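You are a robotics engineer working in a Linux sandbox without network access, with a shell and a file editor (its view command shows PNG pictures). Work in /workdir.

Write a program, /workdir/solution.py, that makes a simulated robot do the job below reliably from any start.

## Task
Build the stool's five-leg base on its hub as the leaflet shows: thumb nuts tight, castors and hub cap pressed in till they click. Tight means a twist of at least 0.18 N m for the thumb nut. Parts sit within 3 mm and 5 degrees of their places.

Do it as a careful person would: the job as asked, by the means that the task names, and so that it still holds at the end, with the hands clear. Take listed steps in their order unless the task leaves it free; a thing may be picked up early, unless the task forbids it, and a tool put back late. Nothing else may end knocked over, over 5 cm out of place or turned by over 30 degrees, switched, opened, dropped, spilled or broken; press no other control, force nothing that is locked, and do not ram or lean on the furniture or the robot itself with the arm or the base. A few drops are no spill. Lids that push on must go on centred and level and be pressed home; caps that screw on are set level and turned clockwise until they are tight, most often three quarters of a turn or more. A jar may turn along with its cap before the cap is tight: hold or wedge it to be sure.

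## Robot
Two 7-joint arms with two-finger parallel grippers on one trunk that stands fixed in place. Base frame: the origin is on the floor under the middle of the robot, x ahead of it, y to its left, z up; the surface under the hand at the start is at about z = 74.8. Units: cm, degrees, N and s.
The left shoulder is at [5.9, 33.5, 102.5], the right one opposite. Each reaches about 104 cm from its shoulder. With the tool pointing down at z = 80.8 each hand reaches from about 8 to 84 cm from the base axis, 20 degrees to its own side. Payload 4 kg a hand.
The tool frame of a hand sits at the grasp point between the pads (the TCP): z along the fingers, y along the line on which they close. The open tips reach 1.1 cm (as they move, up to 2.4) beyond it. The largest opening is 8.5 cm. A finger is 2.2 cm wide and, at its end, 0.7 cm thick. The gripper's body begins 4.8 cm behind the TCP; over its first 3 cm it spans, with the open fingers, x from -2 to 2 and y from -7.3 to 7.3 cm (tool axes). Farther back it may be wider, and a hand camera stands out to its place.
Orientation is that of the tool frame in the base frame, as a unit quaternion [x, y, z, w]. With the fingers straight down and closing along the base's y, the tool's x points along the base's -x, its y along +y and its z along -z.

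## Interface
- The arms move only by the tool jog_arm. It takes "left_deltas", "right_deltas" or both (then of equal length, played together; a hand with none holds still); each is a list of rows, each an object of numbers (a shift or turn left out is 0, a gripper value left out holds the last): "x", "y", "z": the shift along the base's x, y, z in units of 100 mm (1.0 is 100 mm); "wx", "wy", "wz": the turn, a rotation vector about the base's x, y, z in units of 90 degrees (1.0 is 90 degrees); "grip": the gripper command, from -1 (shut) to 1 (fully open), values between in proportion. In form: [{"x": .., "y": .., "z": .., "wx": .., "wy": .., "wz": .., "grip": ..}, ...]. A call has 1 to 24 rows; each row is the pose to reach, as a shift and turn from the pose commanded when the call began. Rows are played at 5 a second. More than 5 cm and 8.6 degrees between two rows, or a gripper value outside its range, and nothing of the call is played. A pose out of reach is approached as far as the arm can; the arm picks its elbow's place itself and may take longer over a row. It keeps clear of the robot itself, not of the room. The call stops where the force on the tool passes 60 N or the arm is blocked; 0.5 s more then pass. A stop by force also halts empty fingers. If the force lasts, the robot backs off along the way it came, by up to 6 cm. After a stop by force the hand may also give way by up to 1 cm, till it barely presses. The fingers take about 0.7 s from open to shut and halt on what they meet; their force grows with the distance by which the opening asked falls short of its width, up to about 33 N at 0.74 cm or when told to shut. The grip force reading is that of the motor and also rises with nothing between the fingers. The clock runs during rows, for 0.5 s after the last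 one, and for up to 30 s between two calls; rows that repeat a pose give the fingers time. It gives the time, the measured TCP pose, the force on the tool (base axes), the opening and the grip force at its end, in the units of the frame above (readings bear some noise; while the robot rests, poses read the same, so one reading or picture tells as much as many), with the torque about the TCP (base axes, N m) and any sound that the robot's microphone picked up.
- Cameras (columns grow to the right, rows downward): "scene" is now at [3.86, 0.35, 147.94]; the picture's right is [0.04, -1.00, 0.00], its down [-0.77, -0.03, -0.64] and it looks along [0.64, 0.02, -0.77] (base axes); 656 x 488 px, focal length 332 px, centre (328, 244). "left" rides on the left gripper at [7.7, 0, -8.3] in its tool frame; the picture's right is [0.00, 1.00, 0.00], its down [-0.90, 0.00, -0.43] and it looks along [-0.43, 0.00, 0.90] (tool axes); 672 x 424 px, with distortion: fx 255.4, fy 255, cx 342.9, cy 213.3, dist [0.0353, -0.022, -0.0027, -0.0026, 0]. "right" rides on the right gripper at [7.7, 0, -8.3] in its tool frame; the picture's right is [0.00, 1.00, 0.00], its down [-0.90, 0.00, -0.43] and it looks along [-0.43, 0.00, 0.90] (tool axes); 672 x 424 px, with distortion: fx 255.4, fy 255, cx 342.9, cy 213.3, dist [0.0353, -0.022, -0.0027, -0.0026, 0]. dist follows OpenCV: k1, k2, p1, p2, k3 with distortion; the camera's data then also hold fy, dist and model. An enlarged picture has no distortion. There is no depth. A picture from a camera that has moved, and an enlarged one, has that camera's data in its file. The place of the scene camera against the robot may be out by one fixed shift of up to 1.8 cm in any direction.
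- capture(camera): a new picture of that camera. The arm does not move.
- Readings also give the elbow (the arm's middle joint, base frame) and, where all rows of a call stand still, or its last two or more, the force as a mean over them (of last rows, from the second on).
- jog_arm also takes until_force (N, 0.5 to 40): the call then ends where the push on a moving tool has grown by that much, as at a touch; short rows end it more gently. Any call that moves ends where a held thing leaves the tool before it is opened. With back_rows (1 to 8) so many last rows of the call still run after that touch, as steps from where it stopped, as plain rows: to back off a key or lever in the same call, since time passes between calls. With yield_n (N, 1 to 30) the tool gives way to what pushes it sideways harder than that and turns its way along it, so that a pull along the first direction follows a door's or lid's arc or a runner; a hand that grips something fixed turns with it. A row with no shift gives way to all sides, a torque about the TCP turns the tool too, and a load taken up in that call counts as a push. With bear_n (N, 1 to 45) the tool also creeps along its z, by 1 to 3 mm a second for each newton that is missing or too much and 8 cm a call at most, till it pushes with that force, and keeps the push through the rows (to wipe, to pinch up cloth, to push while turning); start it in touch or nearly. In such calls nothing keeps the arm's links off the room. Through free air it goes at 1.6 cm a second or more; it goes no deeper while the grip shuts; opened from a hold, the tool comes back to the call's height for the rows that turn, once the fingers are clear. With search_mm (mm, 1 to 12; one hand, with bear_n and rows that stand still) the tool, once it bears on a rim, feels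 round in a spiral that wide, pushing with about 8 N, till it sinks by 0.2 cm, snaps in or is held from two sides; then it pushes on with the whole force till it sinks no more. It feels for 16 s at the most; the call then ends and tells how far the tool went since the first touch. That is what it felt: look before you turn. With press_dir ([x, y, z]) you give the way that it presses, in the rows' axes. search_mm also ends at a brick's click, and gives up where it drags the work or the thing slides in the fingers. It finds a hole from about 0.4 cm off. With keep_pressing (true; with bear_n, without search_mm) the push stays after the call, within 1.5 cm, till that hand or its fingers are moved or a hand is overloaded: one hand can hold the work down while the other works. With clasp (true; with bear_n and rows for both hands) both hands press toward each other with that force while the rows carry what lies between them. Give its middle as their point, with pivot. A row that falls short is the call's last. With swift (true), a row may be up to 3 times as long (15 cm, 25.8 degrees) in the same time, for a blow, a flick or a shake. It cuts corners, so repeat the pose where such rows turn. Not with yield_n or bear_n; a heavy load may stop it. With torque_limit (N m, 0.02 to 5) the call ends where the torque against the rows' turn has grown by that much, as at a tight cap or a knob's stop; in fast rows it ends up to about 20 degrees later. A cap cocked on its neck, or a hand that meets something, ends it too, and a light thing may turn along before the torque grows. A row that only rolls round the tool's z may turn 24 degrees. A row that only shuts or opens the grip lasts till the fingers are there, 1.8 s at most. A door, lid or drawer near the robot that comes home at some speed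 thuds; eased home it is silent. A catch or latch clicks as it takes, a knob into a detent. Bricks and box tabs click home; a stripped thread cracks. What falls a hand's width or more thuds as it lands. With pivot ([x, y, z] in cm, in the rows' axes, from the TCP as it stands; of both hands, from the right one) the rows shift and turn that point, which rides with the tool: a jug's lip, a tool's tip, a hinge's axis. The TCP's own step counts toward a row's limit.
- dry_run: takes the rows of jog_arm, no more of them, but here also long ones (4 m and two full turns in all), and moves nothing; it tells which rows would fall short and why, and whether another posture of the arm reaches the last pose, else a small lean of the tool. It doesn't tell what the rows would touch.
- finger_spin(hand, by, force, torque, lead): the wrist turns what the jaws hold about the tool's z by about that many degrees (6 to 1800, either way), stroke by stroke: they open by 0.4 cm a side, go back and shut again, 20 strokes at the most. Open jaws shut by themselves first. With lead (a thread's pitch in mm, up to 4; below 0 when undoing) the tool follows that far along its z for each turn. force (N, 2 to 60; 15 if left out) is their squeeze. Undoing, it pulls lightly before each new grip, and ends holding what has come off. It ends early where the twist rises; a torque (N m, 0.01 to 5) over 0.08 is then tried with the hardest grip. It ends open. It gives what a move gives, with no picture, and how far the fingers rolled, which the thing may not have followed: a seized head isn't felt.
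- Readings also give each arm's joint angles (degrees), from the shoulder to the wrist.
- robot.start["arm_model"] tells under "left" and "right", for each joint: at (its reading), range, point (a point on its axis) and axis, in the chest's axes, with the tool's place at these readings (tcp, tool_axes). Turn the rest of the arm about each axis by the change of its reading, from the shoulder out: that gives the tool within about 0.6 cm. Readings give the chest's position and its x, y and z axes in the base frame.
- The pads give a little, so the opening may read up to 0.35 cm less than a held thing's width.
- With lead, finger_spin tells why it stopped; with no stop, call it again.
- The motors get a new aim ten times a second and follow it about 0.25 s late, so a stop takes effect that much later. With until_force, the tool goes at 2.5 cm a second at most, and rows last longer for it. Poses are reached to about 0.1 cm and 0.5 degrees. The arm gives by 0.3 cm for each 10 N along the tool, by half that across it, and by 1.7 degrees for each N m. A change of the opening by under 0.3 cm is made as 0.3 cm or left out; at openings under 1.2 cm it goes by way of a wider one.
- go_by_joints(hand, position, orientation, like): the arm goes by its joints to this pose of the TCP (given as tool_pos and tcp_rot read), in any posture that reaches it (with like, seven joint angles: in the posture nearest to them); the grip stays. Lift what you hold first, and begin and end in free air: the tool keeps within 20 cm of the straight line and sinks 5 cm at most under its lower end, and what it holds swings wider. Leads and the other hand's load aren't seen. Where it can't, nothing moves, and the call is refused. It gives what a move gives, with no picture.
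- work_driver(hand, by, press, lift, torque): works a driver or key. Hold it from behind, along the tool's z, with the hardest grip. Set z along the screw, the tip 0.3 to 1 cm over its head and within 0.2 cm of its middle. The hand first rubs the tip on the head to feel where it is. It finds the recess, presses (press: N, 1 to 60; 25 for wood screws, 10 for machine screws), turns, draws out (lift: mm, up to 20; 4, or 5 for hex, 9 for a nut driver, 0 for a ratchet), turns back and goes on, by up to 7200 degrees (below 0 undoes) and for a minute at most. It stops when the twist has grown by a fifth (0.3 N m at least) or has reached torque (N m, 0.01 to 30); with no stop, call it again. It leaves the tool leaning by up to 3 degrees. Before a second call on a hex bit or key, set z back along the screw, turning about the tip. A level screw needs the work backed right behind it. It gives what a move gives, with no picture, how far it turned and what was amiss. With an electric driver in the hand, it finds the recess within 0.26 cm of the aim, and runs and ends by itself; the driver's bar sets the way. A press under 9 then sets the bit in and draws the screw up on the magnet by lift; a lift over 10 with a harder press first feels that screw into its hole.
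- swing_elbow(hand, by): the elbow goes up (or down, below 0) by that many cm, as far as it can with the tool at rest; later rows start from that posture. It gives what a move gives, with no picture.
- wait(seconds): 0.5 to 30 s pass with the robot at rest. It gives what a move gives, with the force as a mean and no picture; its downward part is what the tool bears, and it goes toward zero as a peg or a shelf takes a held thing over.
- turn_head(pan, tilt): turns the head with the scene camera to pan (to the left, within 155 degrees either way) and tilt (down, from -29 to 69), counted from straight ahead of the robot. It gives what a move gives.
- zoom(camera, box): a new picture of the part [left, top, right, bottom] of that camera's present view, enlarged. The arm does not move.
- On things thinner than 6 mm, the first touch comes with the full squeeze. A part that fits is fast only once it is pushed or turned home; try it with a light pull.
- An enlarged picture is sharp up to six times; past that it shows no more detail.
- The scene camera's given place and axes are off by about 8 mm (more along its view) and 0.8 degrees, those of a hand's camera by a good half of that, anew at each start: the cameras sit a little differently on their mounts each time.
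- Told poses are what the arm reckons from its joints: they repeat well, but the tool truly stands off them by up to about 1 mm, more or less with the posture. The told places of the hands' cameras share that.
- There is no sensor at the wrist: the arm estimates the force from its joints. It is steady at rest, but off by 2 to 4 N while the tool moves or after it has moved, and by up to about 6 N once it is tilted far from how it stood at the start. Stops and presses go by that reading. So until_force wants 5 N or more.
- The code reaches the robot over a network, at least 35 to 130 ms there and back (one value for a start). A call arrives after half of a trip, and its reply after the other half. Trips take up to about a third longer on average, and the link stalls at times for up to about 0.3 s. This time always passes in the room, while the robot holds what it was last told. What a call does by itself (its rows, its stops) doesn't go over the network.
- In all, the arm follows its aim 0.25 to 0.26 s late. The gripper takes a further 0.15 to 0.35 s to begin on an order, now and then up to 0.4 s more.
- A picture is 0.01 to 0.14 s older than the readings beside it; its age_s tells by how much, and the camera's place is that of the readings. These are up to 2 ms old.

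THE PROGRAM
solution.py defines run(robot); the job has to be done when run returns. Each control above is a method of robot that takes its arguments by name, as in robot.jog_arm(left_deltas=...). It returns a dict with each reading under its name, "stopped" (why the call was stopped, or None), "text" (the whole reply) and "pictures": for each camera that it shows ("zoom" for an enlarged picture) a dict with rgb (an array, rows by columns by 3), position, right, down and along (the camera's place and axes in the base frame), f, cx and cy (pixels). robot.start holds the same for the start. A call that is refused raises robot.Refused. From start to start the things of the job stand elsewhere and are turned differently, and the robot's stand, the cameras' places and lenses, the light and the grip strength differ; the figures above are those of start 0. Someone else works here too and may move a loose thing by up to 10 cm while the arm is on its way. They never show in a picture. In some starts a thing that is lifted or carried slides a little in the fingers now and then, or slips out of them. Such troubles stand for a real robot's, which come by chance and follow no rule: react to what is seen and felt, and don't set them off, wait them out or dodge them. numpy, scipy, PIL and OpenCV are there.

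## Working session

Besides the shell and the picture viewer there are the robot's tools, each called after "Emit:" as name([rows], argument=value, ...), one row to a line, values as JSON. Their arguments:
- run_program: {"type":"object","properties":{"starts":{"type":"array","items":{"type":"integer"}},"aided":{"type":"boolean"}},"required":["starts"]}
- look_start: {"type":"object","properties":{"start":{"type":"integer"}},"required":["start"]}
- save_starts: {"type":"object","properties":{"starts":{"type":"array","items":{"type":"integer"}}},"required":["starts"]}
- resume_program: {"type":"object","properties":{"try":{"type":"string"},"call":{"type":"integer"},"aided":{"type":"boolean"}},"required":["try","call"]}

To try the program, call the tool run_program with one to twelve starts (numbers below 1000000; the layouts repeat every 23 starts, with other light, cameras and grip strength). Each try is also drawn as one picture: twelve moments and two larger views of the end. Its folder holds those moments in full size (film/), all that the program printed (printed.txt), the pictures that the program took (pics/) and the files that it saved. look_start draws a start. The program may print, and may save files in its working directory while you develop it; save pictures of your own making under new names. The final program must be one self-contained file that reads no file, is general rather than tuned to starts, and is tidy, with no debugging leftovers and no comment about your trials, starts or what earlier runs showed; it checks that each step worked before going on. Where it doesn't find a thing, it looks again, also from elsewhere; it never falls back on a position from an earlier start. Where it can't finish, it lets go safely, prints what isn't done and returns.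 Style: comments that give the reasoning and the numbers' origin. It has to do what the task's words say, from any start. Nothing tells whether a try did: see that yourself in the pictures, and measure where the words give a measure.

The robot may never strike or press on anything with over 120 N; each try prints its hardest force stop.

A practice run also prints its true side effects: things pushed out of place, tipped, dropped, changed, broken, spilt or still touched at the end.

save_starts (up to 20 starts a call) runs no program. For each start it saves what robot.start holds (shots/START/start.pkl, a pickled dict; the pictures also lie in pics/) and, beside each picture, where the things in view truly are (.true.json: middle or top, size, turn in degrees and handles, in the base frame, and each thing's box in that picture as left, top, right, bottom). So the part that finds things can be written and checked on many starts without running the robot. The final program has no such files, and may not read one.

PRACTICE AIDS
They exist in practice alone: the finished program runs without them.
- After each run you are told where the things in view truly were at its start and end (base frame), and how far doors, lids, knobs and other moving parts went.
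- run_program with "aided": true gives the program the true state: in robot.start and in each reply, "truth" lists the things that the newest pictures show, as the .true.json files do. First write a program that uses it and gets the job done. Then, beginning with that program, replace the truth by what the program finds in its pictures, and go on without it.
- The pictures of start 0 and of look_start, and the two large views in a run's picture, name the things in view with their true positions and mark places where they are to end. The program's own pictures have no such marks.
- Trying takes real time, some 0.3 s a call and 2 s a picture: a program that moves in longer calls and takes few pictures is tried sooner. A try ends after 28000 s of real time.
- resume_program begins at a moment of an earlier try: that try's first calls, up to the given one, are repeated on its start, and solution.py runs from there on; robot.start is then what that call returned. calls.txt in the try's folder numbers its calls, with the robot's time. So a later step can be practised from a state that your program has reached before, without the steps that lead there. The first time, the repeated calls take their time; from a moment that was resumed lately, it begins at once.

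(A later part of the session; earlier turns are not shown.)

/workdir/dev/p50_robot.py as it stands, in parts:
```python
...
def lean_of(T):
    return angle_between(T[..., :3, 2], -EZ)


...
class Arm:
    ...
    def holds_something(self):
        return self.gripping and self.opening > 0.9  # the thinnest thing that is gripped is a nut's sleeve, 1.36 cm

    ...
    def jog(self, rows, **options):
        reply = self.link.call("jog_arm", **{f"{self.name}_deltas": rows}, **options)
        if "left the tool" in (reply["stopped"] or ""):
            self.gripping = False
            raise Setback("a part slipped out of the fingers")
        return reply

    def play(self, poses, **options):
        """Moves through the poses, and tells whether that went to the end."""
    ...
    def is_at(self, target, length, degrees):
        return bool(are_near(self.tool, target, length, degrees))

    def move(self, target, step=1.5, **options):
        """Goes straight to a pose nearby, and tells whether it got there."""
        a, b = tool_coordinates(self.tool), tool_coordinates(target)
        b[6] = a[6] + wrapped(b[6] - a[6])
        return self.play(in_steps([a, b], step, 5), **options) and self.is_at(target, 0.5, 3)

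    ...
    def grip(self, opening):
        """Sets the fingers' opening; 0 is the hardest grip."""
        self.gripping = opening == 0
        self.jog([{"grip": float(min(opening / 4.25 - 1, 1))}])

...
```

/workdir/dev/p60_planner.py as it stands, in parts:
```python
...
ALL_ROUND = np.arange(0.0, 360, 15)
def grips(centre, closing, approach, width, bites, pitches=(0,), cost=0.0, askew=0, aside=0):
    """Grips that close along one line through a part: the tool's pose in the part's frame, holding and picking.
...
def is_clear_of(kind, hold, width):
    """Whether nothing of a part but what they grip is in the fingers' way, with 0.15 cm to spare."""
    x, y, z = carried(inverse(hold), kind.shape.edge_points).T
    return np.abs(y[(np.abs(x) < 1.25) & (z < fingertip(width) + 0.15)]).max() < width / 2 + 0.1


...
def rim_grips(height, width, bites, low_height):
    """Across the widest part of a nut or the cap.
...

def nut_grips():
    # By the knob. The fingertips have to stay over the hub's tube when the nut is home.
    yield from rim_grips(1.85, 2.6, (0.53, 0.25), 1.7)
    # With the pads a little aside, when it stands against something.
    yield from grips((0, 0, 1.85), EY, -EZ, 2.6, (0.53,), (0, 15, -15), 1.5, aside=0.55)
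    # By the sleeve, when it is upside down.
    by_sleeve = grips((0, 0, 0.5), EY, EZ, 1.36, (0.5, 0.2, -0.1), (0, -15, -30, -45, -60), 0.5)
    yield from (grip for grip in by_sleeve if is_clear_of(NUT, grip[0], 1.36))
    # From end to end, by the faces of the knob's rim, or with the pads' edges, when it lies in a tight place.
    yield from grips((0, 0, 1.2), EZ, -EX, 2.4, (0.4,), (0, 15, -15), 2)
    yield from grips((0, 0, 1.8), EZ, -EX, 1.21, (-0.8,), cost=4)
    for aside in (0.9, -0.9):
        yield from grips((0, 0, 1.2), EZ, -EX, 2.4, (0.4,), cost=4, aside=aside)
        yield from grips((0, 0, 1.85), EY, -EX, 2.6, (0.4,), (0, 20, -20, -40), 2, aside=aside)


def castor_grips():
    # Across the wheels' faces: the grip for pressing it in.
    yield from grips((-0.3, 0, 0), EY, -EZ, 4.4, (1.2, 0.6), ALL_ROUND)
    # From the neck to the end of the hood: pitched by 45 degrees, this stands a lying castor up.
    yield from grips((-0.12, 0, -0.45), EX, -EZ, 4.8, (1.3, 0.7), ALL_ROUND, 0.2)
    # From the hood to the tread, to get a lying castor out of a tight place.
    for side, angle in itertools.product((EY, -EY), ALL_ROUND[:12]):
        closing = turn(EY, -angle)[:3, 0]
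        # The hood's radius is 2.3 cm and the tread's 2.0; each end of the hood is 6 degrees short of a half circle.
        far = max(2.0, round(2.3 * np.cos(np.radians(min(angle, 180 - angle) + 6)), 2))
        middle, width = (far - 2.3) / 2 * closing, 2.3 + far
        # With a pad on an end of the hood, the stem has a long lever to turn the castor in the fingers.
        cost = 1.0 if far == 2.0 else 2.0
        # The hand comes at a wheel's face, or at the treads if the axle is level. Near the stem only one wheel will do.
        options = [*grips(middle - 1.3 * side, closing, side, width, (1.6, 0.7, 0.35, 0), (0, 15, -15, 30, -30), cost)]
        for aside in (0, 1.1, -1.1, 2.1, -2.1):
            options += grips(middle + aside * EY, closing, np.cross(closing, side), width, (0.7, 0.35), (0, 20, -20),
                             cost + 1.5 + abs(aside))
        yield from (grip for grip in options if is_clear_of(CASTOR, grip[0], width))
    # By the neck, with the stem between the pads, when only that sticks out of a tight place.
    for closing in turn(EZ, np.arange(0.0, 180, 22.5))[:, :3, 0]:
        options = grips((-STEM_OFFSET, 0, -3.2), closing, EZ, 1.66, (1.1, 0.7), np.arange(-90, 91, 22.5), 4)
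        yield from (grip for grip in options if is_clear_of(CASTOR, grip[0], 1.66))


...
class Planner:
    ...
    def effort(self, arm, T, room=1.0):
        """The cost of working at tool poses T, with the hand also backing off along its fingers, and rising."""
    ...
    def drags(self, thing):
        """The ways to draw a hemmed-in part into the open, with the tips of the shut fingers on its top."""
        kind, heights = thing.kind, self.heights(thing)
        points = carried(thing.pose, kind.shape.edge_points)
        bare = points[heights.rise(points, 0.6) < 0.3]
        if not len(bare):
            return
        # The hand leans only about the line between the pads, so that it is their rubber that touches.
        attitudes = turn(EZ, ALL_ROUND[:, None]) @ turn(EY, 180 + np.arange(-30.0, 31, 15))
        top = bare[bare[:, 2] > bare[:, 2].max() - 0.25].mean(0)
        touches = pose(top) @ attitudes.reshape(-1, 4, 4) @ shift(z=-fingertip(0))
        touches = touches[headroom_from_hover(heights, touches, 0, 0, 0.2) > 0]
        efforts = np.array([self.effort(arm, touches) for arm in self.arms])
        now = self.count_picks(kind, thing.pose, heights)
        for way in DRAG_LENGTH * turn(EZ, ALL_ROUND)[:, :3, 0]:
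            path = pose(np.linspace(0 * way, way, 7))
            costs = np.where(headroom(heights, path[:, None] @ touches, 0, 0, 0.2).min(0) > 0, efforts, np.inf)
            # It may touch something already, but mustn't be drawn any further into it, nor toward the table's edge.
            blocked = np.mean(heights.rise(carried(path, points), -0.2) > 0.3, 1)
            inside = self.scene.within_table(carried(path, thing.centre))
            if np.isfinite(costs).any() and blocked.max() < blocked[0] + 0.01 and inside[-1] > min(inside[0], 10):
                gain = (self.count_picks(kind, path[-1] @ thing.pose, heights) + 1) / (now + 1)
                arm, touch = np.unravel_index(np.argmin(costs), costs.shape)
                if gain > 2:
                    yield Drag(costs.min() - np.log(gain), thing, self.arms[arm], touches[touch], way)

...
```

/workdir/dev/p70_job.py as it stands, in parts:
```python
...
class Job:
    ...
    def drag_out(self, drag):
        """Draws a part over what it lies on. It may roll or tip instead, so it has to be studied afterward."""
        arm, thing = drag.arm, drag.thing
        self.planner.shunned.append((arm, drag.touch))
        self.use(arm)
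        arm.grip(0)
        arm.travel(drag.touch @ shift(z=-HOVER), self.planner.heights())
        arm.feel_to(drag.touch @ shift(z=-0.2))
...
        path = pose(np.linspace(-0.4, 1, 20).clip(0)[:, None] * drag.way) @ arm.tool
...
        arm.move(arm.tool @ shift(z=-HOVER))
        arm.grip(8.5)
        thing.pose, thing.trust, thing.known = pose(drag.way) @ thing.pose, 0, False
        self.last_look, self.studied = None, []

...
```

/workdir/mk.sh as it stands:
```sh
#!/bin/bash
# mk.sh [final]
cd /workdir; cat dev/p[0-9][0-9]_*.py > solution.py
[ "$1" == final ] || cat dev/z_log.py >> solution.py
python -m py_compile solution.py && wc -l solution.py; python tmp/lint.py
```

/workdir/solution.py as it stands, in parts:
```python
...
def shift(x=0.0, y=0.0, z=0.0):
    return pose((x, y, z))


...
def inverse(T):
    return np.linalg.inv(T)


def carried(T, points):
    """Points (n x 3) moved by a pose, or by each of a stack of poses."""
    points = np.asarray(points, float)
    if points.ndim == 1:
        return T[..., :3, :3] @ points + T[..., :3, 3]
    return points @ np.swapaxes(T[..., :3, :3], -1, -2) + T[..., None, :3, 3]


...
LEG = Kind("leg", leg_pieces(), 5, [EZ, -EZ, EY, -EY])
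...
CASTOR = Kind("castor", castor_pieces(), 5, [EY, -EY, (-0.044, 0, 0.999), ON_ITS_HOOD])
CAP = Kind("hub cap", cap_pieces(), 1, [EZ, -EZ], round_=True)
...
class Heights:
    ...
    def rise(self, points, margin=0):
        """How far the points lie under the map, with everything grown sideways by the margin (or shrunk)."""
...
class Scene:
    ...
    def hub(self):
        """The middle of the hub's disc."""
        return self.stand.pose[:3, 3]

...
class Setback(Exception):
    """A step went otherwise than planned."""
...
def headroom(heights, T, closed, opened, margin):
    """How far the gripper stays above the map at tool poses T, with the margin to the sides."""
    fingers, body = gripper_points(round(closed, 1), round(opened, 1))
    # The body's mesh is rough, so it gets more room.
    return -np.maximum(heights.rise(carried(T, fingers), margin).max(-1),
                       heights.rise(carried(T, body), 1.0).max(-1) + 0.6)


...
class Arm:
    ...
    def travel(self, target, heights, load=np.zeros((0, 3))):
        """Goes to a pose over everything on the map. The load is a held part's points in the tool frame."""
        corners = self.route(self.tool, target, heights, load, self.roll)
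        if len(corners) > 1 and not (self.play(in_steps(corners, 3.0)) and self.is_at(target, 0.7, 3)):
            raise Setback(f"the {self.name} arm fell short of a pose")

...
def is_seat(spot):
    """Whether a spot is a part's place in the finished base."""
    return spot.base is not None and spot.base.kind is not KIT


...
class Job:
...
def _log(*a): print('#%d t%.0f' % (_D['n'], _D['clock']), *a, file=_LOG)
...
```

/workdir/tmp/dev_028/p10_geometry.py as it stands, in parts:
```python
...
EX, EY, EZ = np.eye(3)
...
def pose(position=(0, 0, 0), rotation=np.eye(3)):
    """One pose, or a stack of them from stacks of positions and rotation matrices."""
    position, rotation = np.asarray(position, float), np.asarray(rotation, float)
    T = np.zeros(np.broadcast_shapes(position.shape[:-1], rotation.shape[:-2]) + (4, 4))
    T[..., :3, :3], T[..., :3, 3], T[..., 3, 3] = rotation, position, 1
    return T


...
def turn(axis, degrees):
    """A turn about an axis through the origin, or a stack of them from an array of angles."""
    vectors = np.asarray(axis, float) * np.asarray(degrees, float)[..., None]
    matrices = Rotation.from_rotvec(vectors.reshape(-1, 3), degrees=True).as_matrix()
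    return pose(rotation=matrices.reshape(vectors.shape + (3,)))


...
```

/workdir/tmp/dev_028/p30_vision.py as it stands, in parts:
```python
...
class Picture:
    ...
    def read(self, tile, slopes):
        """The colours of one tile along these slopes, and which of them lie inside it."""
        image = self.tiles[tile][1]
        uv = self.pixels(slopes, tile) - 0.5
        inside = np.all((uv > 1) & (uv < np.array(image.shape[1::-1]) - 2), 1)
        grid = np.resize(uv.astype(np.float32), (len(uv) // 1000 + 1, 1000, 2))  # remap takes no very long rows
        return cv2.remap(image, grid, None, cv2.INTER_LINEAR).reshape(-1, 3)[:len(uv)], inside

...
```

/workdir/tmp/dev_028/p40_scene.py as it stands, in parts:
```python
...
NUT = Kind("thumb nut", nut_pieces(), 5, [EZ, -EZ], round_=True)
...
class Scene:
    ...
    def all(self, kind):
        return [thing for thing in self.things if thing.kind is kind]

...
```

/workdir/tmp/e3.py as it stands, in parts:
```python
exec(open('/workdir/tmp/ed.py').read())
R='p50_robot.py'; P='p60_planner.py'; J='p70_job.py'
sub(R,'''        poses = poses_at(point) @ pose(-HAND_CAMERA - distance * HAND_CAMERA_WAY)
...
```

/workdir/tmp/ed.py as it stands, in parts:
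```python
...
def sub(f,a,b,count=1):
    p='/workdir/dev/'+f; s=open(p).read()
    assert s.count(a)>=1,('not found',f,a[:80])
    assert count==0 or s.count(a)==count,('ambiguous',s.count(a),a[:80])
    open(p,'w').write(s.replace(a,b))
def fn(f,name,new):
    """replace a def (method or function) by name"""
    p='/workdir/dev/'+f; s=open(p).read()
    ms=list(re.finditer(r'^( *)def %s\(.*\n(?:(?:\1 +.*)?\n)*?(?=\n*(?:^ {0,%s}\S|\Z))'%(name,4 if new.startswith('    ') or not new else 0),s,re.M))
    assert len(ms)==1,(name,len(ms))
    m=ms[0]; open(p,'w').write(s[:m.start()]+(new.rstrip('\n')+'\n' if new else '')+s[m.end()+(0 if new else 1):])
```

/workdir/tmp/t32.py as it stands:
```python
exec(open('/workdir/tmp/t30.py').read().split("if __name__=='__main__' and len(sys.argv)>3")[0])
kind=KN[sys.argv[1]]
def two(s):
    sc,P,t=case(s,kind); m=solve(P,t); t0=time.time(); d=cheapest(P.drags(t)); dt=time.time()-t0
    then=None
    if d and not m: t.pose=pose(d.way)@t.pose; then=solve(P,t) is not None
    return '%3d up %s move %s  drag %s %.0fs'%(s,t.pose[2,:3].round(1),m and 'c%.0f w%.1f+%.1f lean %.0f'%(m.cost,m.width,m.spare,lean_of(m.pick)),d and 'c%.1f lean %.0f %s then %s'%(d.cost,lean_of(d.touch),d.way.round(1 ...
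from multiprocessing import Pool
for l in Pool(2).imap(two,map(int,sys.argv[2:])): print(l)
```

```bash
cd /workdir; cat > tmp/e5.py <<'EOF'
exec(open('/workdir/tmp/ed.py').read())
R='p50_robot.py'; P='p60_planner.py'; J='p70_job.py'
fn(P,'nut_grips','''def nut_grips():
    # By the knob. The fingertips have to stay over the hub's tube when the nut is home.
    yield from rim_grips(1.85, 2.6, (0.53, 0.25), 1.7)
    # With the pads a little aside, when it stands against something.
    yield from grips((0, 0, 1.85), EY, -EZ, 2.6, (0.53,), (0, 15, -15), 1.5, aside=0.55)
    # By the sleeve, when it is upside down.
    by_sleeve = grips((0, 0, 0.5), EY, EZ, 1.36, (0.5, 0.2, -0.1), (0, -15, -30, -45, -60), 0.5)
    yield from (grip for grip in by_sleeve if is_clear_of(NUT, grip[0], 1.36))
    # The rest are for tight places: from end to end, by the two faces of the knob's rim, and with the pads' edges.
    yield from grips((0, 0, 1.2), EZ, -EX, 2.4, (0.4,), (0, 15, -15), 2)
    yield from grips((0, 0, 1.8), EZ, -EX, 1.21, (-0.8,), cost=4)
    yield from grips((0, 0, 0.4), EY, EZ, 1.36, (0.2,), (0, 20, -20), 4, aside=0.8)
    for aside in (0.9, -0.9):
        yield from grips((0, 0, 1.85), EY, -EX, 2.6, (0.4,), (0, 20, -20, -40), 2, aside=aside)
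''')
sub(R,"self.opening > 0.9  # the thinnest thing that is gripped is a nut's sleeve, 1.36 cm","self.opening > 0.7  # the thinnest thing that is gripped is a nut's rim, 1.21 cm")
sub(P,'''        # The hand leans only about the line between the pads, so that it is their rubber that touches.
        attitudes = turn(EZ, ALL_ROUND[:, None]) @ turn(EY, 180 + np.arange(-30.0, 31, 15))
''','''        # Leaning fingertips touch with an edge, which slides off or tips the part, so they lean little if at all.
        attitudes = turn(EZ, ALL_ROUND[:, None]) @ turn(EY, [165.0, 180, 195])
''')
sub(P,"efforts = np.array([self.effort(arm, touches) for arm in self.arms])","efforts = np.array([self.effort(arm, touches) for arm in self.arms]) + lean_of(touches) / 8")
sub(J,'''        # The first rows stand still, for the push to build up. Less than 6 N would drown in the reading's error.
        path = pose(np.linspace(-0.4, 1, 20).clip(0)[:, None] * drag.way) @ arm.tool
        arm.play(path, bear_n=6, press_dir=[0, 0, -1])
''','''        arm.jog([{}] * 5, bear_n=6, press_dir=[0, 0, -1])  # a lighter push would drown in the reading's error
        # The hand keeps its height, so that it doesn't squeeze the part away if it comes off its top.
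        if arm.is_at(drag.touch, 0.7, 5):
            arm.move(pose(drag.way) @ arm.tool, 0.25)
''')
sub(P,"cost + 1.5 + abs(aside))","cost + 3 + abs(aside))")
EOF
python tmp/e5.py;  python tmp/t32.py "thumb nut" 4 30 33 45 49 60 66 68 74 96; python tmp/t32.py castor 45 76 165 183 9 66 122 155; python tmp/t32.py "hub cap" 45 54 66 82;  python tmp/t32.py leg 41 53 66 68 74 78 79
```

```text
  4 up [0.9 0.  0.4] move c16 w1.2+0.6 lean 25  drag c1.2 lean 15 [2.9 0.8 0. ] then None 1s
 30 up [0.9 0.  0.4] move c13 w1.2+1.3 lean 38  drag None 0s
 33 up [0.9 0.  0.4] move None  drag c-3.7 lean 0 [3. 0. 0.] then True 2s
 45 up [0.9 0.  0.4] move None  drag c-3.4 lean 0 [3. 0. 0.] then True 3s
 49 up [ 0.  0. -1.] move c15 w1.4+2.0 lean 0  drag c-1.9 lean 15 [2.9 0.8 0. ] then None 6s
 60 up [ 0.  0. -1.] move c20 w1.4+0.6 lean 20  drag None 0s
 66 up [ 0.  0. -1.] move None  drag None 1s
 68 up [0.9 0.  0.4] move None  drag c-4.1 lean 0 [2.9 0.8 0. ] then True 2s
 74 up [1. 0. 0.] move c16 w1.2+0.6 lean 15  drag c-3.1 lean 0 [1.5 2.6 0. ] then None 3s
 96 up [ 0.  0. -1.] move c17 w1.4+0.8 lean 20  drag c-2.4 lean 15 [ 0.8 -2.9  0. ] then None 7s
 45 up [1. 0. 0.] move None  drag c-4.3 lean 0 [3. 0. 0.] then True 4s
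 76 up [0. 1. 0.] move None  drag c-5.6 lean 0 [-0.8  2.9  0. ] then True 1s
165 up [ 0. -1.  0.] move None  drag c-5.9 lean 0 [3. 0. 0.] then True 2s
183 up [-0.8  0.  -0.6] move None  drag c0.2 lean 15 [2.1 2.1 0. ] then True 1s
  9 up [-0.7  0.   0.7] move c9 w4.3+2.0 lean 17  drag c-1.0 lean 0 [2.9 0.8 0. ] then None 1s
 66 up [-0.7  0.   0.7] move c15 w4.3+2.0 lean 13  drag c-0.3 lean 0 [0. 3. 0.] then None 1s
122 up [1. 0. 0.] move c22 w4.3+0.6 lean 25  drag None 0s
155 up [ 0.8  0.  -0.6] move c18 w4.3+2.0 lean 8  drag c-1.0 lean 0 [-0.8  2.9  0. ] then None 2s
 45 up [ 0.  0. -1.] move None  drag c-4.4 lean 0 [ 2.9 -0.8  0. ] then True 5s
 54 up [ 0.  0. -1.] move None  drag c-3.7 lean 0 [-2.1  2.1  0. ] then True 3s
 66 up [-0.  0.  1.] move None  drag c-2.6 lean 15 [2.9 0.8 0. ] then True 3s
 82 up [ 0.  0. -1.] move None  drag None 0s
 41 up [ 0.  0. -1.] move None  drag c-1.5 lean 15 [-0.8  2.9  0. ] then True 1s
 53 up [ 0. -1.  0.] move None  drag c-4.0 lean 0 [0.8 2.9 0. ] then True 1s
 66 up [ 0.  0. -1.] move None  drag c-4.3 lean 0 [-2.1  2.1  0. ] then True 1s
 68 up [ 0.  0. -1.] move None  drag c-4.7 lean 0 [ 1.5 -2.6  0. ] then True 1s
 74 up [0. 1. 0.] move None  drag None 0s
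 78 up [ 0. -1.  0.] move None  drag c-4.0 lean 0 [-2.6 -1.5  0. ] then True 1s
 79 up [0. 1. 0.] move None  drag c-3.0 lean 0 [-2.6 -1.5  0. ] then True 1s
```

```bash
cd /workdir; cat > tmp/h2.py <<'EOF'

_deliver = Job.deliver; _rng = None; _drops = collections.Counter()
def _dropping(self, move, spot):
    global _rng
    _rng = _rng or np.random.default_rng(int(abs(self.scene.hub[0]) * 1000) + SEED)
    arm, thing, kind = move.arm, move.thing, move.thing.kind
    quota = {LEG: 1, NUT: 5, CASTOR: 4, CAP: 2}.get(kind, 0)
    legs = [t for t in self.scene.all(LEG) if t.fixed]
    if not (is_seat(spot) and len(legs) >= 3 and _drops[kind] < quota and _rng.random() < .7): return _deliver(self, move, spot)
    heights = self.planner.heights(thing); load = carried(inverse(arm.hold), kind.shape.edge_points[::5])
    for k in range(200):
        leg = legs[_rng.integers(len(legs))]; r = {CASTOR: 2.6, NUT: 1.4, CAP: 2.4, LEG: 1.6}[kind]
        at = carried(leg.pose, (_rng.uniform(1.8 + r * .7, 5 + r), _rng.choice([-1, 1]) * (1.2 + r + _rng.uniform(0, .6)), 0))
        T = spot.pose.copy(); T[:2, 3] += (at - carried(T, kind.shape.middle))[:2]
        T = T @ arm.hold
        T = shift(z=max(.4 - headroom(heights, T, move.width, move.width + 1.5, .4), heights.rise(carried(T, load), .3).max() + .4)) @ T
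        if np.isfinite(self.planner.effort(arm, T[None])[0]): break
    else: return _deliver(self, move, spot)
    _drops[kind] += 1
    arm.travel(shift(z=2) @ T, heights, load); arm.move(T); arm.grip(move.width + 1.5)
    _log('INJECT', kind.name, at)
    raise Setback('a part was let go for practice')
Job.deliver = _dropping
EOF
./mk.sh; (echo "SEED = 1"; cat tmp/h2.py) >> solution.py; python -m py_compile solution.py
```

```text
2580 solution.py
unused local self lying
unused local self lift
unused local self lower
unused local self drive_home
unused local self let_go
unused local self attempt
```

Emit:
run_program(starts=[0,3,5,9], aided=true)

```text
start 0: the program ran to its end; ended at 4258 s after 2153 calls; force stops 0; side effects: sb nut4 on the floor; picture: runs/034_start0/film.png
truly, at the start (base frame, cm): stool leg middle [46.6, 23.7, 75.2], turned 179.0 degrees; stool leg middle [35.6, 41.8, 75.2], turned -84.0 degrees; stool leg middle [48.9, 37.1, 75.2], turned -82.0 degrees; stool leg middle [56.9, 41.2, 75.2], turned -83.0 degrees; stool leg middle [74.1, 36.5, 75.2], turned 31.0 degrees; clamp ring middle [41.1, -34.4, 76.2], turned -70.0 degrees; thumb nut middle [70.1, -2.1, 75.2], turned 72.0 degrees; stool castor middle [62.6, -10.0, 76.2], turned 124.0 degrees; thumb nut middle [54.3, -30.2, 76.0], turned 26.0 degrees; stool castor middle [48.6, -15.0, 76.4], turned 178.0 degrees; thumb nut middle [56.9, -35.8, 76.0], turned -86.0 degrees; stool castor middle [56.6, 11.8, 77.4], turned -139.0 degrees; thumb nut middle [80.4, -31.5, 75.2], turned 94.0 degrees; stool castor middle [56.6, -19.3, 78.1], turned -90.0 degrees; thumb nut middle [60.1, -43.9, 75.1], turned -52.0 degrees; stool castor middle [72.7, -22.9, 76.2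], turned 70.0 degrees
truly, at the end (base frame, cm): stool leg middle [40.7, -2.3, 78.8], turned -144.0 degrees; stool leg middle [53.5, -6.4, 78.8], turned -72.0 degrees; stool leg middle [40.7, 11.2, 78.8], turned 144.0 degrees; stool leg middle [53.6, 15.4, 78.8], turned 72.0 degrees; stool leg middle [61.5, 4.5, 78.8], turned 0.0 degrees; clamp ring middle [50.0, 4.5, 80.6], turned -18.0 degrees; thumb nut middle [60.3, 6.7, 76.3], turned -56.0 degrees; stool castor middle [53.2, -20.0, 78.6], turned 0.0 degrees; thumb nut middle [45.8, 7.6, 81.6], turned -67.0 degrees; stool castor middle [43.1, -18.6, 78.6], turned 120.0 degrees; thumb nut middle [51.6, 9.4, 81.6], turned -141.0 degrees; stool castor middle [68.2, -20.0, 78.6], turned 0.0 degrees; stool castor middle [59.0, -21.7, 78.6], turned -90.0 degrees; thumb nut middle [51.6, -0.4, 81.6], turned 178.0 degrees; stool castor middle [72.7, -22.9, 76.2], turned 70.0 degrees; hub cap middle [72.5, -12.0, 74.9], turned 9.0 degrees
a part was let go for practice
a part was let go for practice
a part was let go for practice
a part was let go for practice
a part was let go for practice
a part was let go for practice
there is no way to go on with the thumb nut
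there is no way to go on with the thumb nut
there is no way to go on with the thumb nut
there is no way to go on with the thumb nut
there is no way to go on with the thumb nut
there is no way to go on with the thumb nut
there is no way to go on with the thumb nut
there is no way to go on with the thumb nut
there is no way to go on with the thumb nut
there is no way to go on with the thumb nut
there is no way to go on with the thumb nut
Not done: thumb nut, 2 of 5 not in place
Not done: castor, 5 of 5 not in place
Not done: hub cap, 1 of 1 not in place

start 3: the program ran to its end; ended at 4644 s after 2358 calls; force stops 0; side effects: none; picture: runs/034_start3/film.png
truly, at the start (base frame, cm): stool leg middle [37.3, 27.7, 75.2], turned 92.0 degrees; stool leg middle [43.5, 33.4, 75.2], turned -86.0 degrees; stool leg middle [64.9, 46.6, 75.2], turned 104.0 degrees; stool leg middle [56.6, 28.9, 75.2], turned -35.0 degrees; stool leg middle [73.5, 34.0, 75.2], turned -90.0 degrees; clamp ring middle [42.2, -34.1, 76.2], turned -70.0 degrees; thumb nut middle [69.2, -30.2, 76.0], turned -108.0 degrees; stool castor middle [34.8, -15.6, 76.8], turned -127.0 degrees; thumb nut middle [68.4, -39.5, 76.0], turned 102.0 degrees; stool castor middle [41.5, 1.4, 77.4], turned -42.0 degrees; thumb nut middle [72.2, 3.5, 75.2], turned 101.0 degrees; stool castor middle [43.6, 10.8, 77.4], turned -78.0 degrees; thumb nut middle [81.1, -21.3, 75.2], turned -130.0 degrees; stool castor middle [65.1, -11.0, 76.2], turned -20.0 degrees; thumb nut middle [72.6, -16.4, 75.2], turned 81.0 degrees; stool castor middle [47.6, -9.9, 77.4], turned -124.0 degrees
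truly, at the end (base frame, cm): stool leg middle [40.8, 11.3, 78.8], turned 144.0 degrees; stool leg middle [61.5, 4.4, 78.8], turned 0.0 degrees; stool leg middle [53.6, -6.4, 78.8], turned -72.0 degrees; stool leg middle [53.6, 15.3, 78.8], turned 72.0 degrees; stool leg middle [40.7, -2.3, 78.8], turned -144.0 degrees; clamp ring middle [50.1, 4.5, 80.6], turned -90.0 degrees; stool castor middle [34.8, -20.4, 78.6], turned -166.0 degrees; thumb nut middle [55.2, 4.5, 81.6], turned 31.0 degrees; stool castor middle [66.0, -18.4, 78.6], turned 105.0 degrees; thumb nut middle [51.6, -0.4, 81.6], turned 126.0 degrees; stool castor middle [57.6, -19.1, 78.6], turned 150.0 degrees; stool castor middle [42.3, -20.0, 78.6], turned -180.0 degrees; thumb nut middle [45.8, 7.6, 81.6], turned 178.0 degrees; stool castor middle [49.9, -20.4, 78.6], turned -165.0 degrees; hub cap middle [58.1, -43.7, 74.9], turned -131.0 degrees
truly, parts that move: light switch rocker turns from -7 (shut) to 7 (open) degrees: 7 at the start, 7 to 7 on the way, 7 at the end
a part slipped out of the fingers
a part slipped out of the fingers
a part was let go for practice
a part was let go for practice
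a part was let go for practice
a part was let go for practice
a part was let go for practice
there is no way to go on with the thumb nut
there is no way to go on with the thumb nut
there is no way to go on with the thumb nut
there is no way to go on with the thumb nut
there is no way to go on with the thumb nut
there is no way to go on with the thumb nut
there is no way to go on with the thumb nut
there is no way to go on with the thumb nut
there is no way to go on with the thumb nut
there is no way to go on with the thumb nut
there is no way to go on with the thumb nut
Not done: thumb nut, 2 of 5 not in place
Not done: castor, 5 of 5 not in place
Not done: hub cap, 1 of 1 not in place

start 5: the program ran to its end; ended at 4307 s after 1857 calls; force stops 0; side effects: none; picture: runs/034_start5/film.png
truly, at the start (base frame, cm): stool leg middle [46.9, 26.8, 75.2], turned -100.0 degrees; stool leg middle [53.5, 32.3, 75.2], turned -88.0 degrees; stool leg middle [61.6, 31.3, 75.2], turned -94.0 degrees; stool leg middle [67.6, 27.3, 75.2], turned -93.0 degrees; stool leg middle [87.5, 25.6, 75.2], turned -7.0 degrees; clamp ring middle [52.1, -39.1, 76.2], turned -69.0 degrees; thumb nut middle [67.0, -35.4, 76.0], turned 28.0 degrees; stool castor middle [44.8, -15.4, 76.5], turned 104.0 degrees; thumb nut middle [48.7, -22.1, 76.0], turned -167.0 degrees; stool castor middle [46.6, -3.5, 77.4], turned -180.0 degrees; thumb nut middle [66.2, -30.1, 76.0], turned 57.0 degrees; stool castor middle [58.9, -20.1, 76.2], turned -150.0 degrees; thumb nut middle [76.5, -16.6, 75.2], turned 117.0 degrees; stool castor middle [62.1, -8.9, 77.4], turned 68.0 degrees; thumb nut middle [68.4, -49.2, 75.2], turned -84.0 degrees; stool castor middle [82.1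, -24.0, 76.2], turned 117.0 degrees
truly, at the end (base frame, cm): stool leg middle [63.5, 10.4, 78.8], turned 72.0 degrees; stool leg middle [63.6, -11.4, 78.8], turned -72.0 degrees; stool leg middle [50.7, -7.2, 78.8], turned -144.0 degrees; stool leg middle [50.7, 6.2, 78.8], turned 144.0 degrees; stool leg middle [71.5, -0.5, 78.8], turned 0.0 degrees; clamp ring middle [60.0, -0.4, 80.6], turned -18.0 degrees; thumb nut middle [65.2, -0.5, 81.6], turned 106.0 degrees; stool castor middle [44.2, -12.0, 81.4], turned -144.0 degrees; thumb nut middle [61.6, -5.4, 81.6], turned -110.0 degrees; stool castor middle [66.1, 18.0, 81.4], turned 71.0 degrees; thumb nut middle [55.8, 2.6, 81.6], turned 87.0 degrees; stool castor middle [66.1, -19.0, 81.4], turned -71.0 degrees; thumb nut middle [61.6, 4.4, 81.6], turned 130.0 degrees; stool castor middle [44.2, 11.0, 81.4], turned 144.0 degrees; thumb nut middle [55.8, -3.6, 81.6], turned 67.0 degrees; stool castor middle [79.6, -0.5, 81.4], turned 1.0 degrees
a part was let go for practice
a part was let go for practice
a part was let go for practice
a part was let go for practice
a part was let go for practice
a part was let go for practice
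a part was let go for practice
a part was let go for practice
a part was let go for practice
a part was let go for practice
a part was let go for practice
a part was let go for practice
The base is built.

start 9: the program ran to its end; ended at 4778 s after 2171 calls; force stops 0; side effects: none; picture: runs/034_start9/film.png
truly, at the start (base frame, cm): stool leg middle [38.9, 22.8, 75.2], turned -84.0 degrees; stool leg middle [45.2, 28.8, 75.2], turned 89.0 degrees; stool leg middle [53.2, 30.6, 75.2], turned -96.0 degrees; stool leg middle [64.7, 37.0, 75.2], turned -62.0 degrees; stool leg middle [74.4, 29.2, 75.2], turned 84.0 degrees; clamp ring middle [46.2, -38.0, 76.2], turned -70.0 degrees; thumb nut middle [84.2, -32.7, 75.2], turned -9.0 degrees; stool castor middle [44.4, -23.7, 78.1], turned -41.0 degrees; thumb nut middle [75.6, -18.0, 75.2], turned -25.0 degrees; stool castor middle [64.7, -10.6, 77.4], turned 87.0 degrees; thumb nut middle [67.3, -17.9, 75.2], turned 111.0 degrees; stool castor middle [79.5, -46.4, 76.2], turned 38.0 degrees; thumb nut middle [60.6, -28.3, 76.0], turned -98.0 degrees; stool castor middle [54.6, -9.1, 77.4], turned 52.0 degrees; thumb nut middle [68.7, -39.2, 76.0], turned 141.0 degrees; stool castor middle [66.3, -1.2, 77.4], turned 51.0 degrees
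truly, at the end (base frame, cm): stool leg middle [58.6, -11.4, 78.8], turned -72.0 degrees; stool leg middle [58.5, 10.5, 78.8], turned 72.0 degrees; stool leg middle [45.8, 6.2, 78.8], turned 144.0 degrees; stool leg middle [45.7, -7.3, 78.8], turned -144.0 degrees; stool leg middle [66.5, -0.5, 78.8], turned 0.0 degrees; clamp ring middle [55.0, -0.5, 80.6], turned -90.0 degrees; thumb nut middle [50.8, 2.6, 81.6], turned -38.0 degrees; stool castor middle [61.1, -19.1, 81.4], turned -72.0 degrees; thumb nut middle [50.8, -3.5, 81.6], turned 109.0 degrees; stool castor middle [61.0, 18.2, 81.4], turned 72.0 degrees; thumb nut middle [56.6, -5.4, 81.6], turned 91.0 degrees; stool castor middle [74.6, -0.5, 81.4], turned -1.0 degrees; thumb nut middle [56.6, 4.5, 81.6], turned 61.0 degrees; stool castor middle [39.2, -12.0, 81.4], turned -145.0 degrees; thumb nut middle [60.2, -0.5, 81.6], turned -130.0 degrees; stool castor middle [39.2, 11.0, 81.4], turned 144.0 degrees
a part was let go for practice
a part slipped out of the fingers
a part slipped out of the fingers
a part was let go for practice
a part was let go for practice
a part was let go for practice
a part was let go for practice
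a part was let go for practice
a part slipped out of the fingers
a part was let go for practice
a part slipped out of the fingers
a part slipped out of the fingers
a part was let go for practice
a part was let go for practice
a part was let go for practice
a part slipped out of the fingers
a part was let go for practice
a part was let go for practice
The base is built.
```

```bash
cd /workdir; for s in 0 3 5 9; do echo == $s; grep -E "INJECT|DRAG|PRINT|ABORT|CRASH|stopped|take False|TRANSFER.*(w1\.[0-9]|w4\.[356])|end real" runs/034_start$s/log.txt | grep -v "for practice" | sed -E 's/ t[0-9]+ +/ /; s/thumb nut/nut/g; s/\[ +/[/g; s/ +/ /g' | cut -c1-170; done
```

```text
== 0
#184 TRANSFER left castor[62.5 -10.1 76.2]/90 e0.76 -> kit[53. -20. 80.] c8.8 w4.3+2.0 lean 30/64
#209 stopped stopped in row 1 (left hand): it sank and bears again, or is held from two sides; the commanded pose is now the measured one {'the left tool went since the f
#311 INJECT leg [40.45 7.68 77.63]
#426 INJECT nut [38.86 8.6 77.63]
#455 INJECT nut [55.88 12.84 77.63]
#602 INJECT nut [59.81 7.35 77.63]
#654 INJECT nut [55.48 11.69 77.63]
#776 INJECT nut [39.27 8.99 77.63]
#952 PRINT there is no way to go on with the nut
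#1061 PRINT there is no way to go on with the nut
#1169 PRINT there is no way to go on with the nut
#1278 PRINT there is no way to go on with the nut
#1388 PRINT there is no way to go on with the nut
#1497 PRINT there is no way to go on with the nut
#1608 PRINT there is no way to go on with the nut
#1714 PRINT there is no way to go on with the nut
#1822 PRINT there is no way to go on with the nut
#1932 PRINT there is no way to go on with the nut
#2040 PRINT there is no way to go on with the nut
#2153 PRINT Not done: nut, 2 of 5 not in place
#2153 PRINT Not done: castor, 5 of 5 not in place
#2153 PRINT Not done: hub cap, 1 of 1 not in place
#2153 end real 2218 s, 226 MB
== 3
#117 stopped stopped in row 1 (right hand): it sank and bears again, or is held from two sides; the commanded pose is now the measured one {'the right tool went since the
#150 stopped stopped in row 1 (left hand): it sank and bears again, or is held from two sides; the commanded pose is now the measured one {'the left tool went since the f
#181 stopped stopped in row 1 (left hand): it sank and bears again, or is held from two sides; the commanded pose is now the measured one {'the left tool went since the f
#201 TRANSFER right castor[43.7 10.7 77.4]/90 e0.87 -> kit[58. -19. 80.] c7.1 w4.3+2.0 lean 30/64
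#217 stopped stopped in row 1 (right hand): it sank and bears again, or is held from two sides; the commanded pose is now the measured one {'the right tool went since the
#238 TRANSFER right castor[34.9 -15.7 76.7]/98 e0.85 -> kit[35. -21. 80.] c9.0 w4.6+2.0 lean 40/60
#376 stopped stopped in row 5 (left hand): the held thing left the tool; the commanded pose is now the measured one {}
#376 PRINT a part slipped out of the fingers
#433 stopped stopped in row 19 (right hand): the held thing left the tool; the commanded pose is now the measured one {}
#433 PRINT a part slipped out of the fingers
#537 INJECT nut [50.6 -5.78 77.63]
#589 INJECT nut [45.15 -2.93 77.63]
#643 INJECT nut [40.49 7.72 77.63]
#798 INJECT nut [44.22 -3.35 77.63]
#969 INJECT nut [40.18 1.04 77.63]
#1149 PRINT there is no way to go on with the nut
#1258 PRINT there is no way to go on with the nut
#1367 PRINT there is no way to go on with the nut
#1477 PRINT there is no way to go on with the nut
#1589 PRINT there is no way to go on with the nut
#1697 PRINT there is no way to go on with the nut
#1804 PRINT there is no way to go on with the nut
#1915 PRINT there is no way to go on with the nut
#2025 PRINT there is no way to go on with the nut
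#2136 PRINT there is no way to go on with the nut
#2247 PRINT there is no way to go on with the nut
#2358 PRINT Not done: nut, 2 of 5 not in place
#2358 PRINT Not done: castor, 5 of 5 not in place
#2358 PRINT Not done: hub cap, 1 of 1 not in place
#2358 end real 2520 s, 229 MB
== 5
#175 stopped stopped in row 1 (right hand): it sank and bears again, or is held from two sides; the commanded pose is now the measured one {'the right tool went since the
#187 TRANSFER right castor[58.8 -20.1 76.1]/90 e0.87 -> kit[60. -25. 80.] c4.7 w4.6+2.0 lean 30/60
#214 TRANSFER right castor[62.1 -8.8 77.3]/90 e0.59 -> kit[67. -25. 80.] c7.2 w4.3+2.0 lean 30/64
#333 INJECT leg [65.99 7.53 77.55]
#470 INJECT nut [49.7 -3.9 77.55]
#551 INJECT nut [53.49 -8.68 77.55]
#601 INJECT nut [52.69 8.87 77.55]
#779 INJECT nut [60.79 -11.78 77.55]
#832 INJECT nut [60.66 -11.33 77.55]
#927 TRANSFER left nut[59. 8.7 76.3]/180 e0.85 -> free[67. 32. 75.] c12.7 w1.4+0.8 lean 30/60
#929 TRANSFER left nut[59. 8.7 76.3]/180 e0.85 -> free[62. 34. 75.] c13.0 w1.4+0.8 lean 30/60
#1030 INJECT castor [49.59 2.44 77.55]
#1070 TRANSFER right castor[49.2 -0.7 76.6]/48 e0.72 -> kit[45. -26. 80.] c8.1 w4.3+2.0 lean 18/30
#1133 INJECT castor [51.9 -10.94 77.55]
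#1174 TRANSFER right castor[50.1 -19. 77.3]/169 e0.74 -> free[68. -48. 76.] c15.5 w1.7+2.0 lean 11/52
#1183 take False 3.64
#1187 TRANSFER right castor[50.1 -19. 77.3]/169 e0.74 -> free[68. -48. 76.] c15.5 w1.7+2.0 lean 11/52
#1196 take False 3.64
#1210 TRANSFER right castor[50.1 -19. 77.2]/169 e0.74 -> free[56. 23. 76.] c15.9 w1.7+2.0 lean 11/52
#1251 INJECT castor [59.95 12.83 77.55]
#1359 INJECT castor [54.22 -9.59 77.55]
#1392 TRANSFER left castor[55.4 23.5 76.7]/128 e0.74 -> free[48. 32. 76.] c11.4 w4.3+2.0 lean 60/30
#1596 DRAG right castor[55.7 -9.7 76.6]/48 e0.64 [-0. -3. 0.] c-3.7 lean 0 [55. -8.97 81.79] true[0.07 -0.11 0.07]/48
#1715 INJECT hub cap [49.11 -3.17 77.55]
#1749 DRAG right hub cap[50.6 -3.3 76.1]/1 e0.85 [-2.6 1.5 0. ] c-5.1 lean 0 [49.69 -2.52 79.38] 
#1787 INJECT hub cap [54.81 -9.08 77.55]
#1857 PRINT The base is built.
#1857 end real 2595 s, 225 MB
== 9
#191 TRANSFER right castor[54.6 -9.2 77.5]/90 e0.70 -> kit[70. -24. 80.] c4.2 w4.3+2.0 lean 30/64
#244 TRANSFER left castor[66.3 -1.2 77.3]/90 e0.81 -> free[72. 42. 76.] c6.9 w4.3+2.0 lean 15/15
#361 INJECT leg [45.86 2.12 77.56]
#442 stopped stopped in row 4 (left hand): the held thing left the tool; the commanded pose is now the measured one {}
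#442 PRINT a part slipped out of the fingers
#465 stopped stopped in row 4 (left hand): the held thing left the tool; the commanded pose is now the measured one {}
#465 PRINT a part slipped out of the fingers
#581 INJECT nut [61.08 -9.71 77.56]
#614 INJECT nut [46.02 2.46 77.56]
#665 INJECT nut [47.86 -9.47 77.56]
#718 INJECT nut [45.67 2.48 77.56]
#852 INJECT nut [60.95 8.33 77.56]
#947 DRAG right nut[55.1 -9.5 76.4]/91 e0.83 [-2.6 -1.5 0. ] c-2.1 lean 15 [53.9 -9.29 79.99] true[-0.01 0.05 0.09]/90
#977 TRANSFER left nut[52.6 -9.7 76.3]/179 e0.72 -> free[70. 19. 75.] c10.8 w1.4+2.0 lean 29/60
#986 stopped stopped in row 9 (left hand): the held thing left the tool; the commanded pose is now the measured one {}
#986 PRINT a part slipped out of the fingers
#1003 TRANSFER right nut[49.7 -13.5 76.4]/180 e0.86 -> free[55. 37. 75.] c11.4 w1.4+2.0 lean 30/60
#1075 DRAG right nut[60.9 -7.4 76.4]/91 e0.77 [3. 0. 0.] c-1.5 lean 15 [61.09 -7.36 79.97] true[0.03 0.02 0.11]/90
#1098 DRAG right nut[61.7 -7.2 76.5]/90 e0.82 [2.9 -0.78 0. ] c-3.9 lean 0 [61.58 -6.59 80.15] true[0. -0.03 0.02]/90
#1222 INJECT castor [47.55 9.85 77.56]
#1317 stopped stopped in row 4 (right hand): the held thing left the tool; the commanded pose is now the measured one {}
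#1317 PRINT a part slipped out of the fingers
#1340 stopped stopped in row 5 (right hand): the held thing left the tool; the commanded pose is now the measured one {}
#1340 PRINT a part slipped out of the fingers
#1400 INJECT castor [49.13 -9.8 77.56]
#1530 INJECT castor [65.85 -4.55 77.56]
#1562 TRANSFER right castor[64.8 -6.2 76.7]/48 e0.70 -> free[46. 21. 76.] c14.8 w4.3+1.3 lean 33/34
#1615 INJECT castor [48.71 -9.76 77.56]
#1703 TRANSFER right castor[55.6 -50. 76.1]/90 e0.88 -> kit[47. -25. 80.] c5.6 w4.3+2.0 lean 30/64
#1812 stopped stopped in row 6 (right hand): the held thing left the tool; the commanded pose is now the measured one {}
#1812 PRINT a part slipped out of the fingers
#2036 INJECT hub cap [64.85 3.37 77.56]
#2091 INJECT hub cap [47.11 9.8 77.56]
#2171 PRINT The base is built.
#2171 end real 2746 s, 251 MB
```

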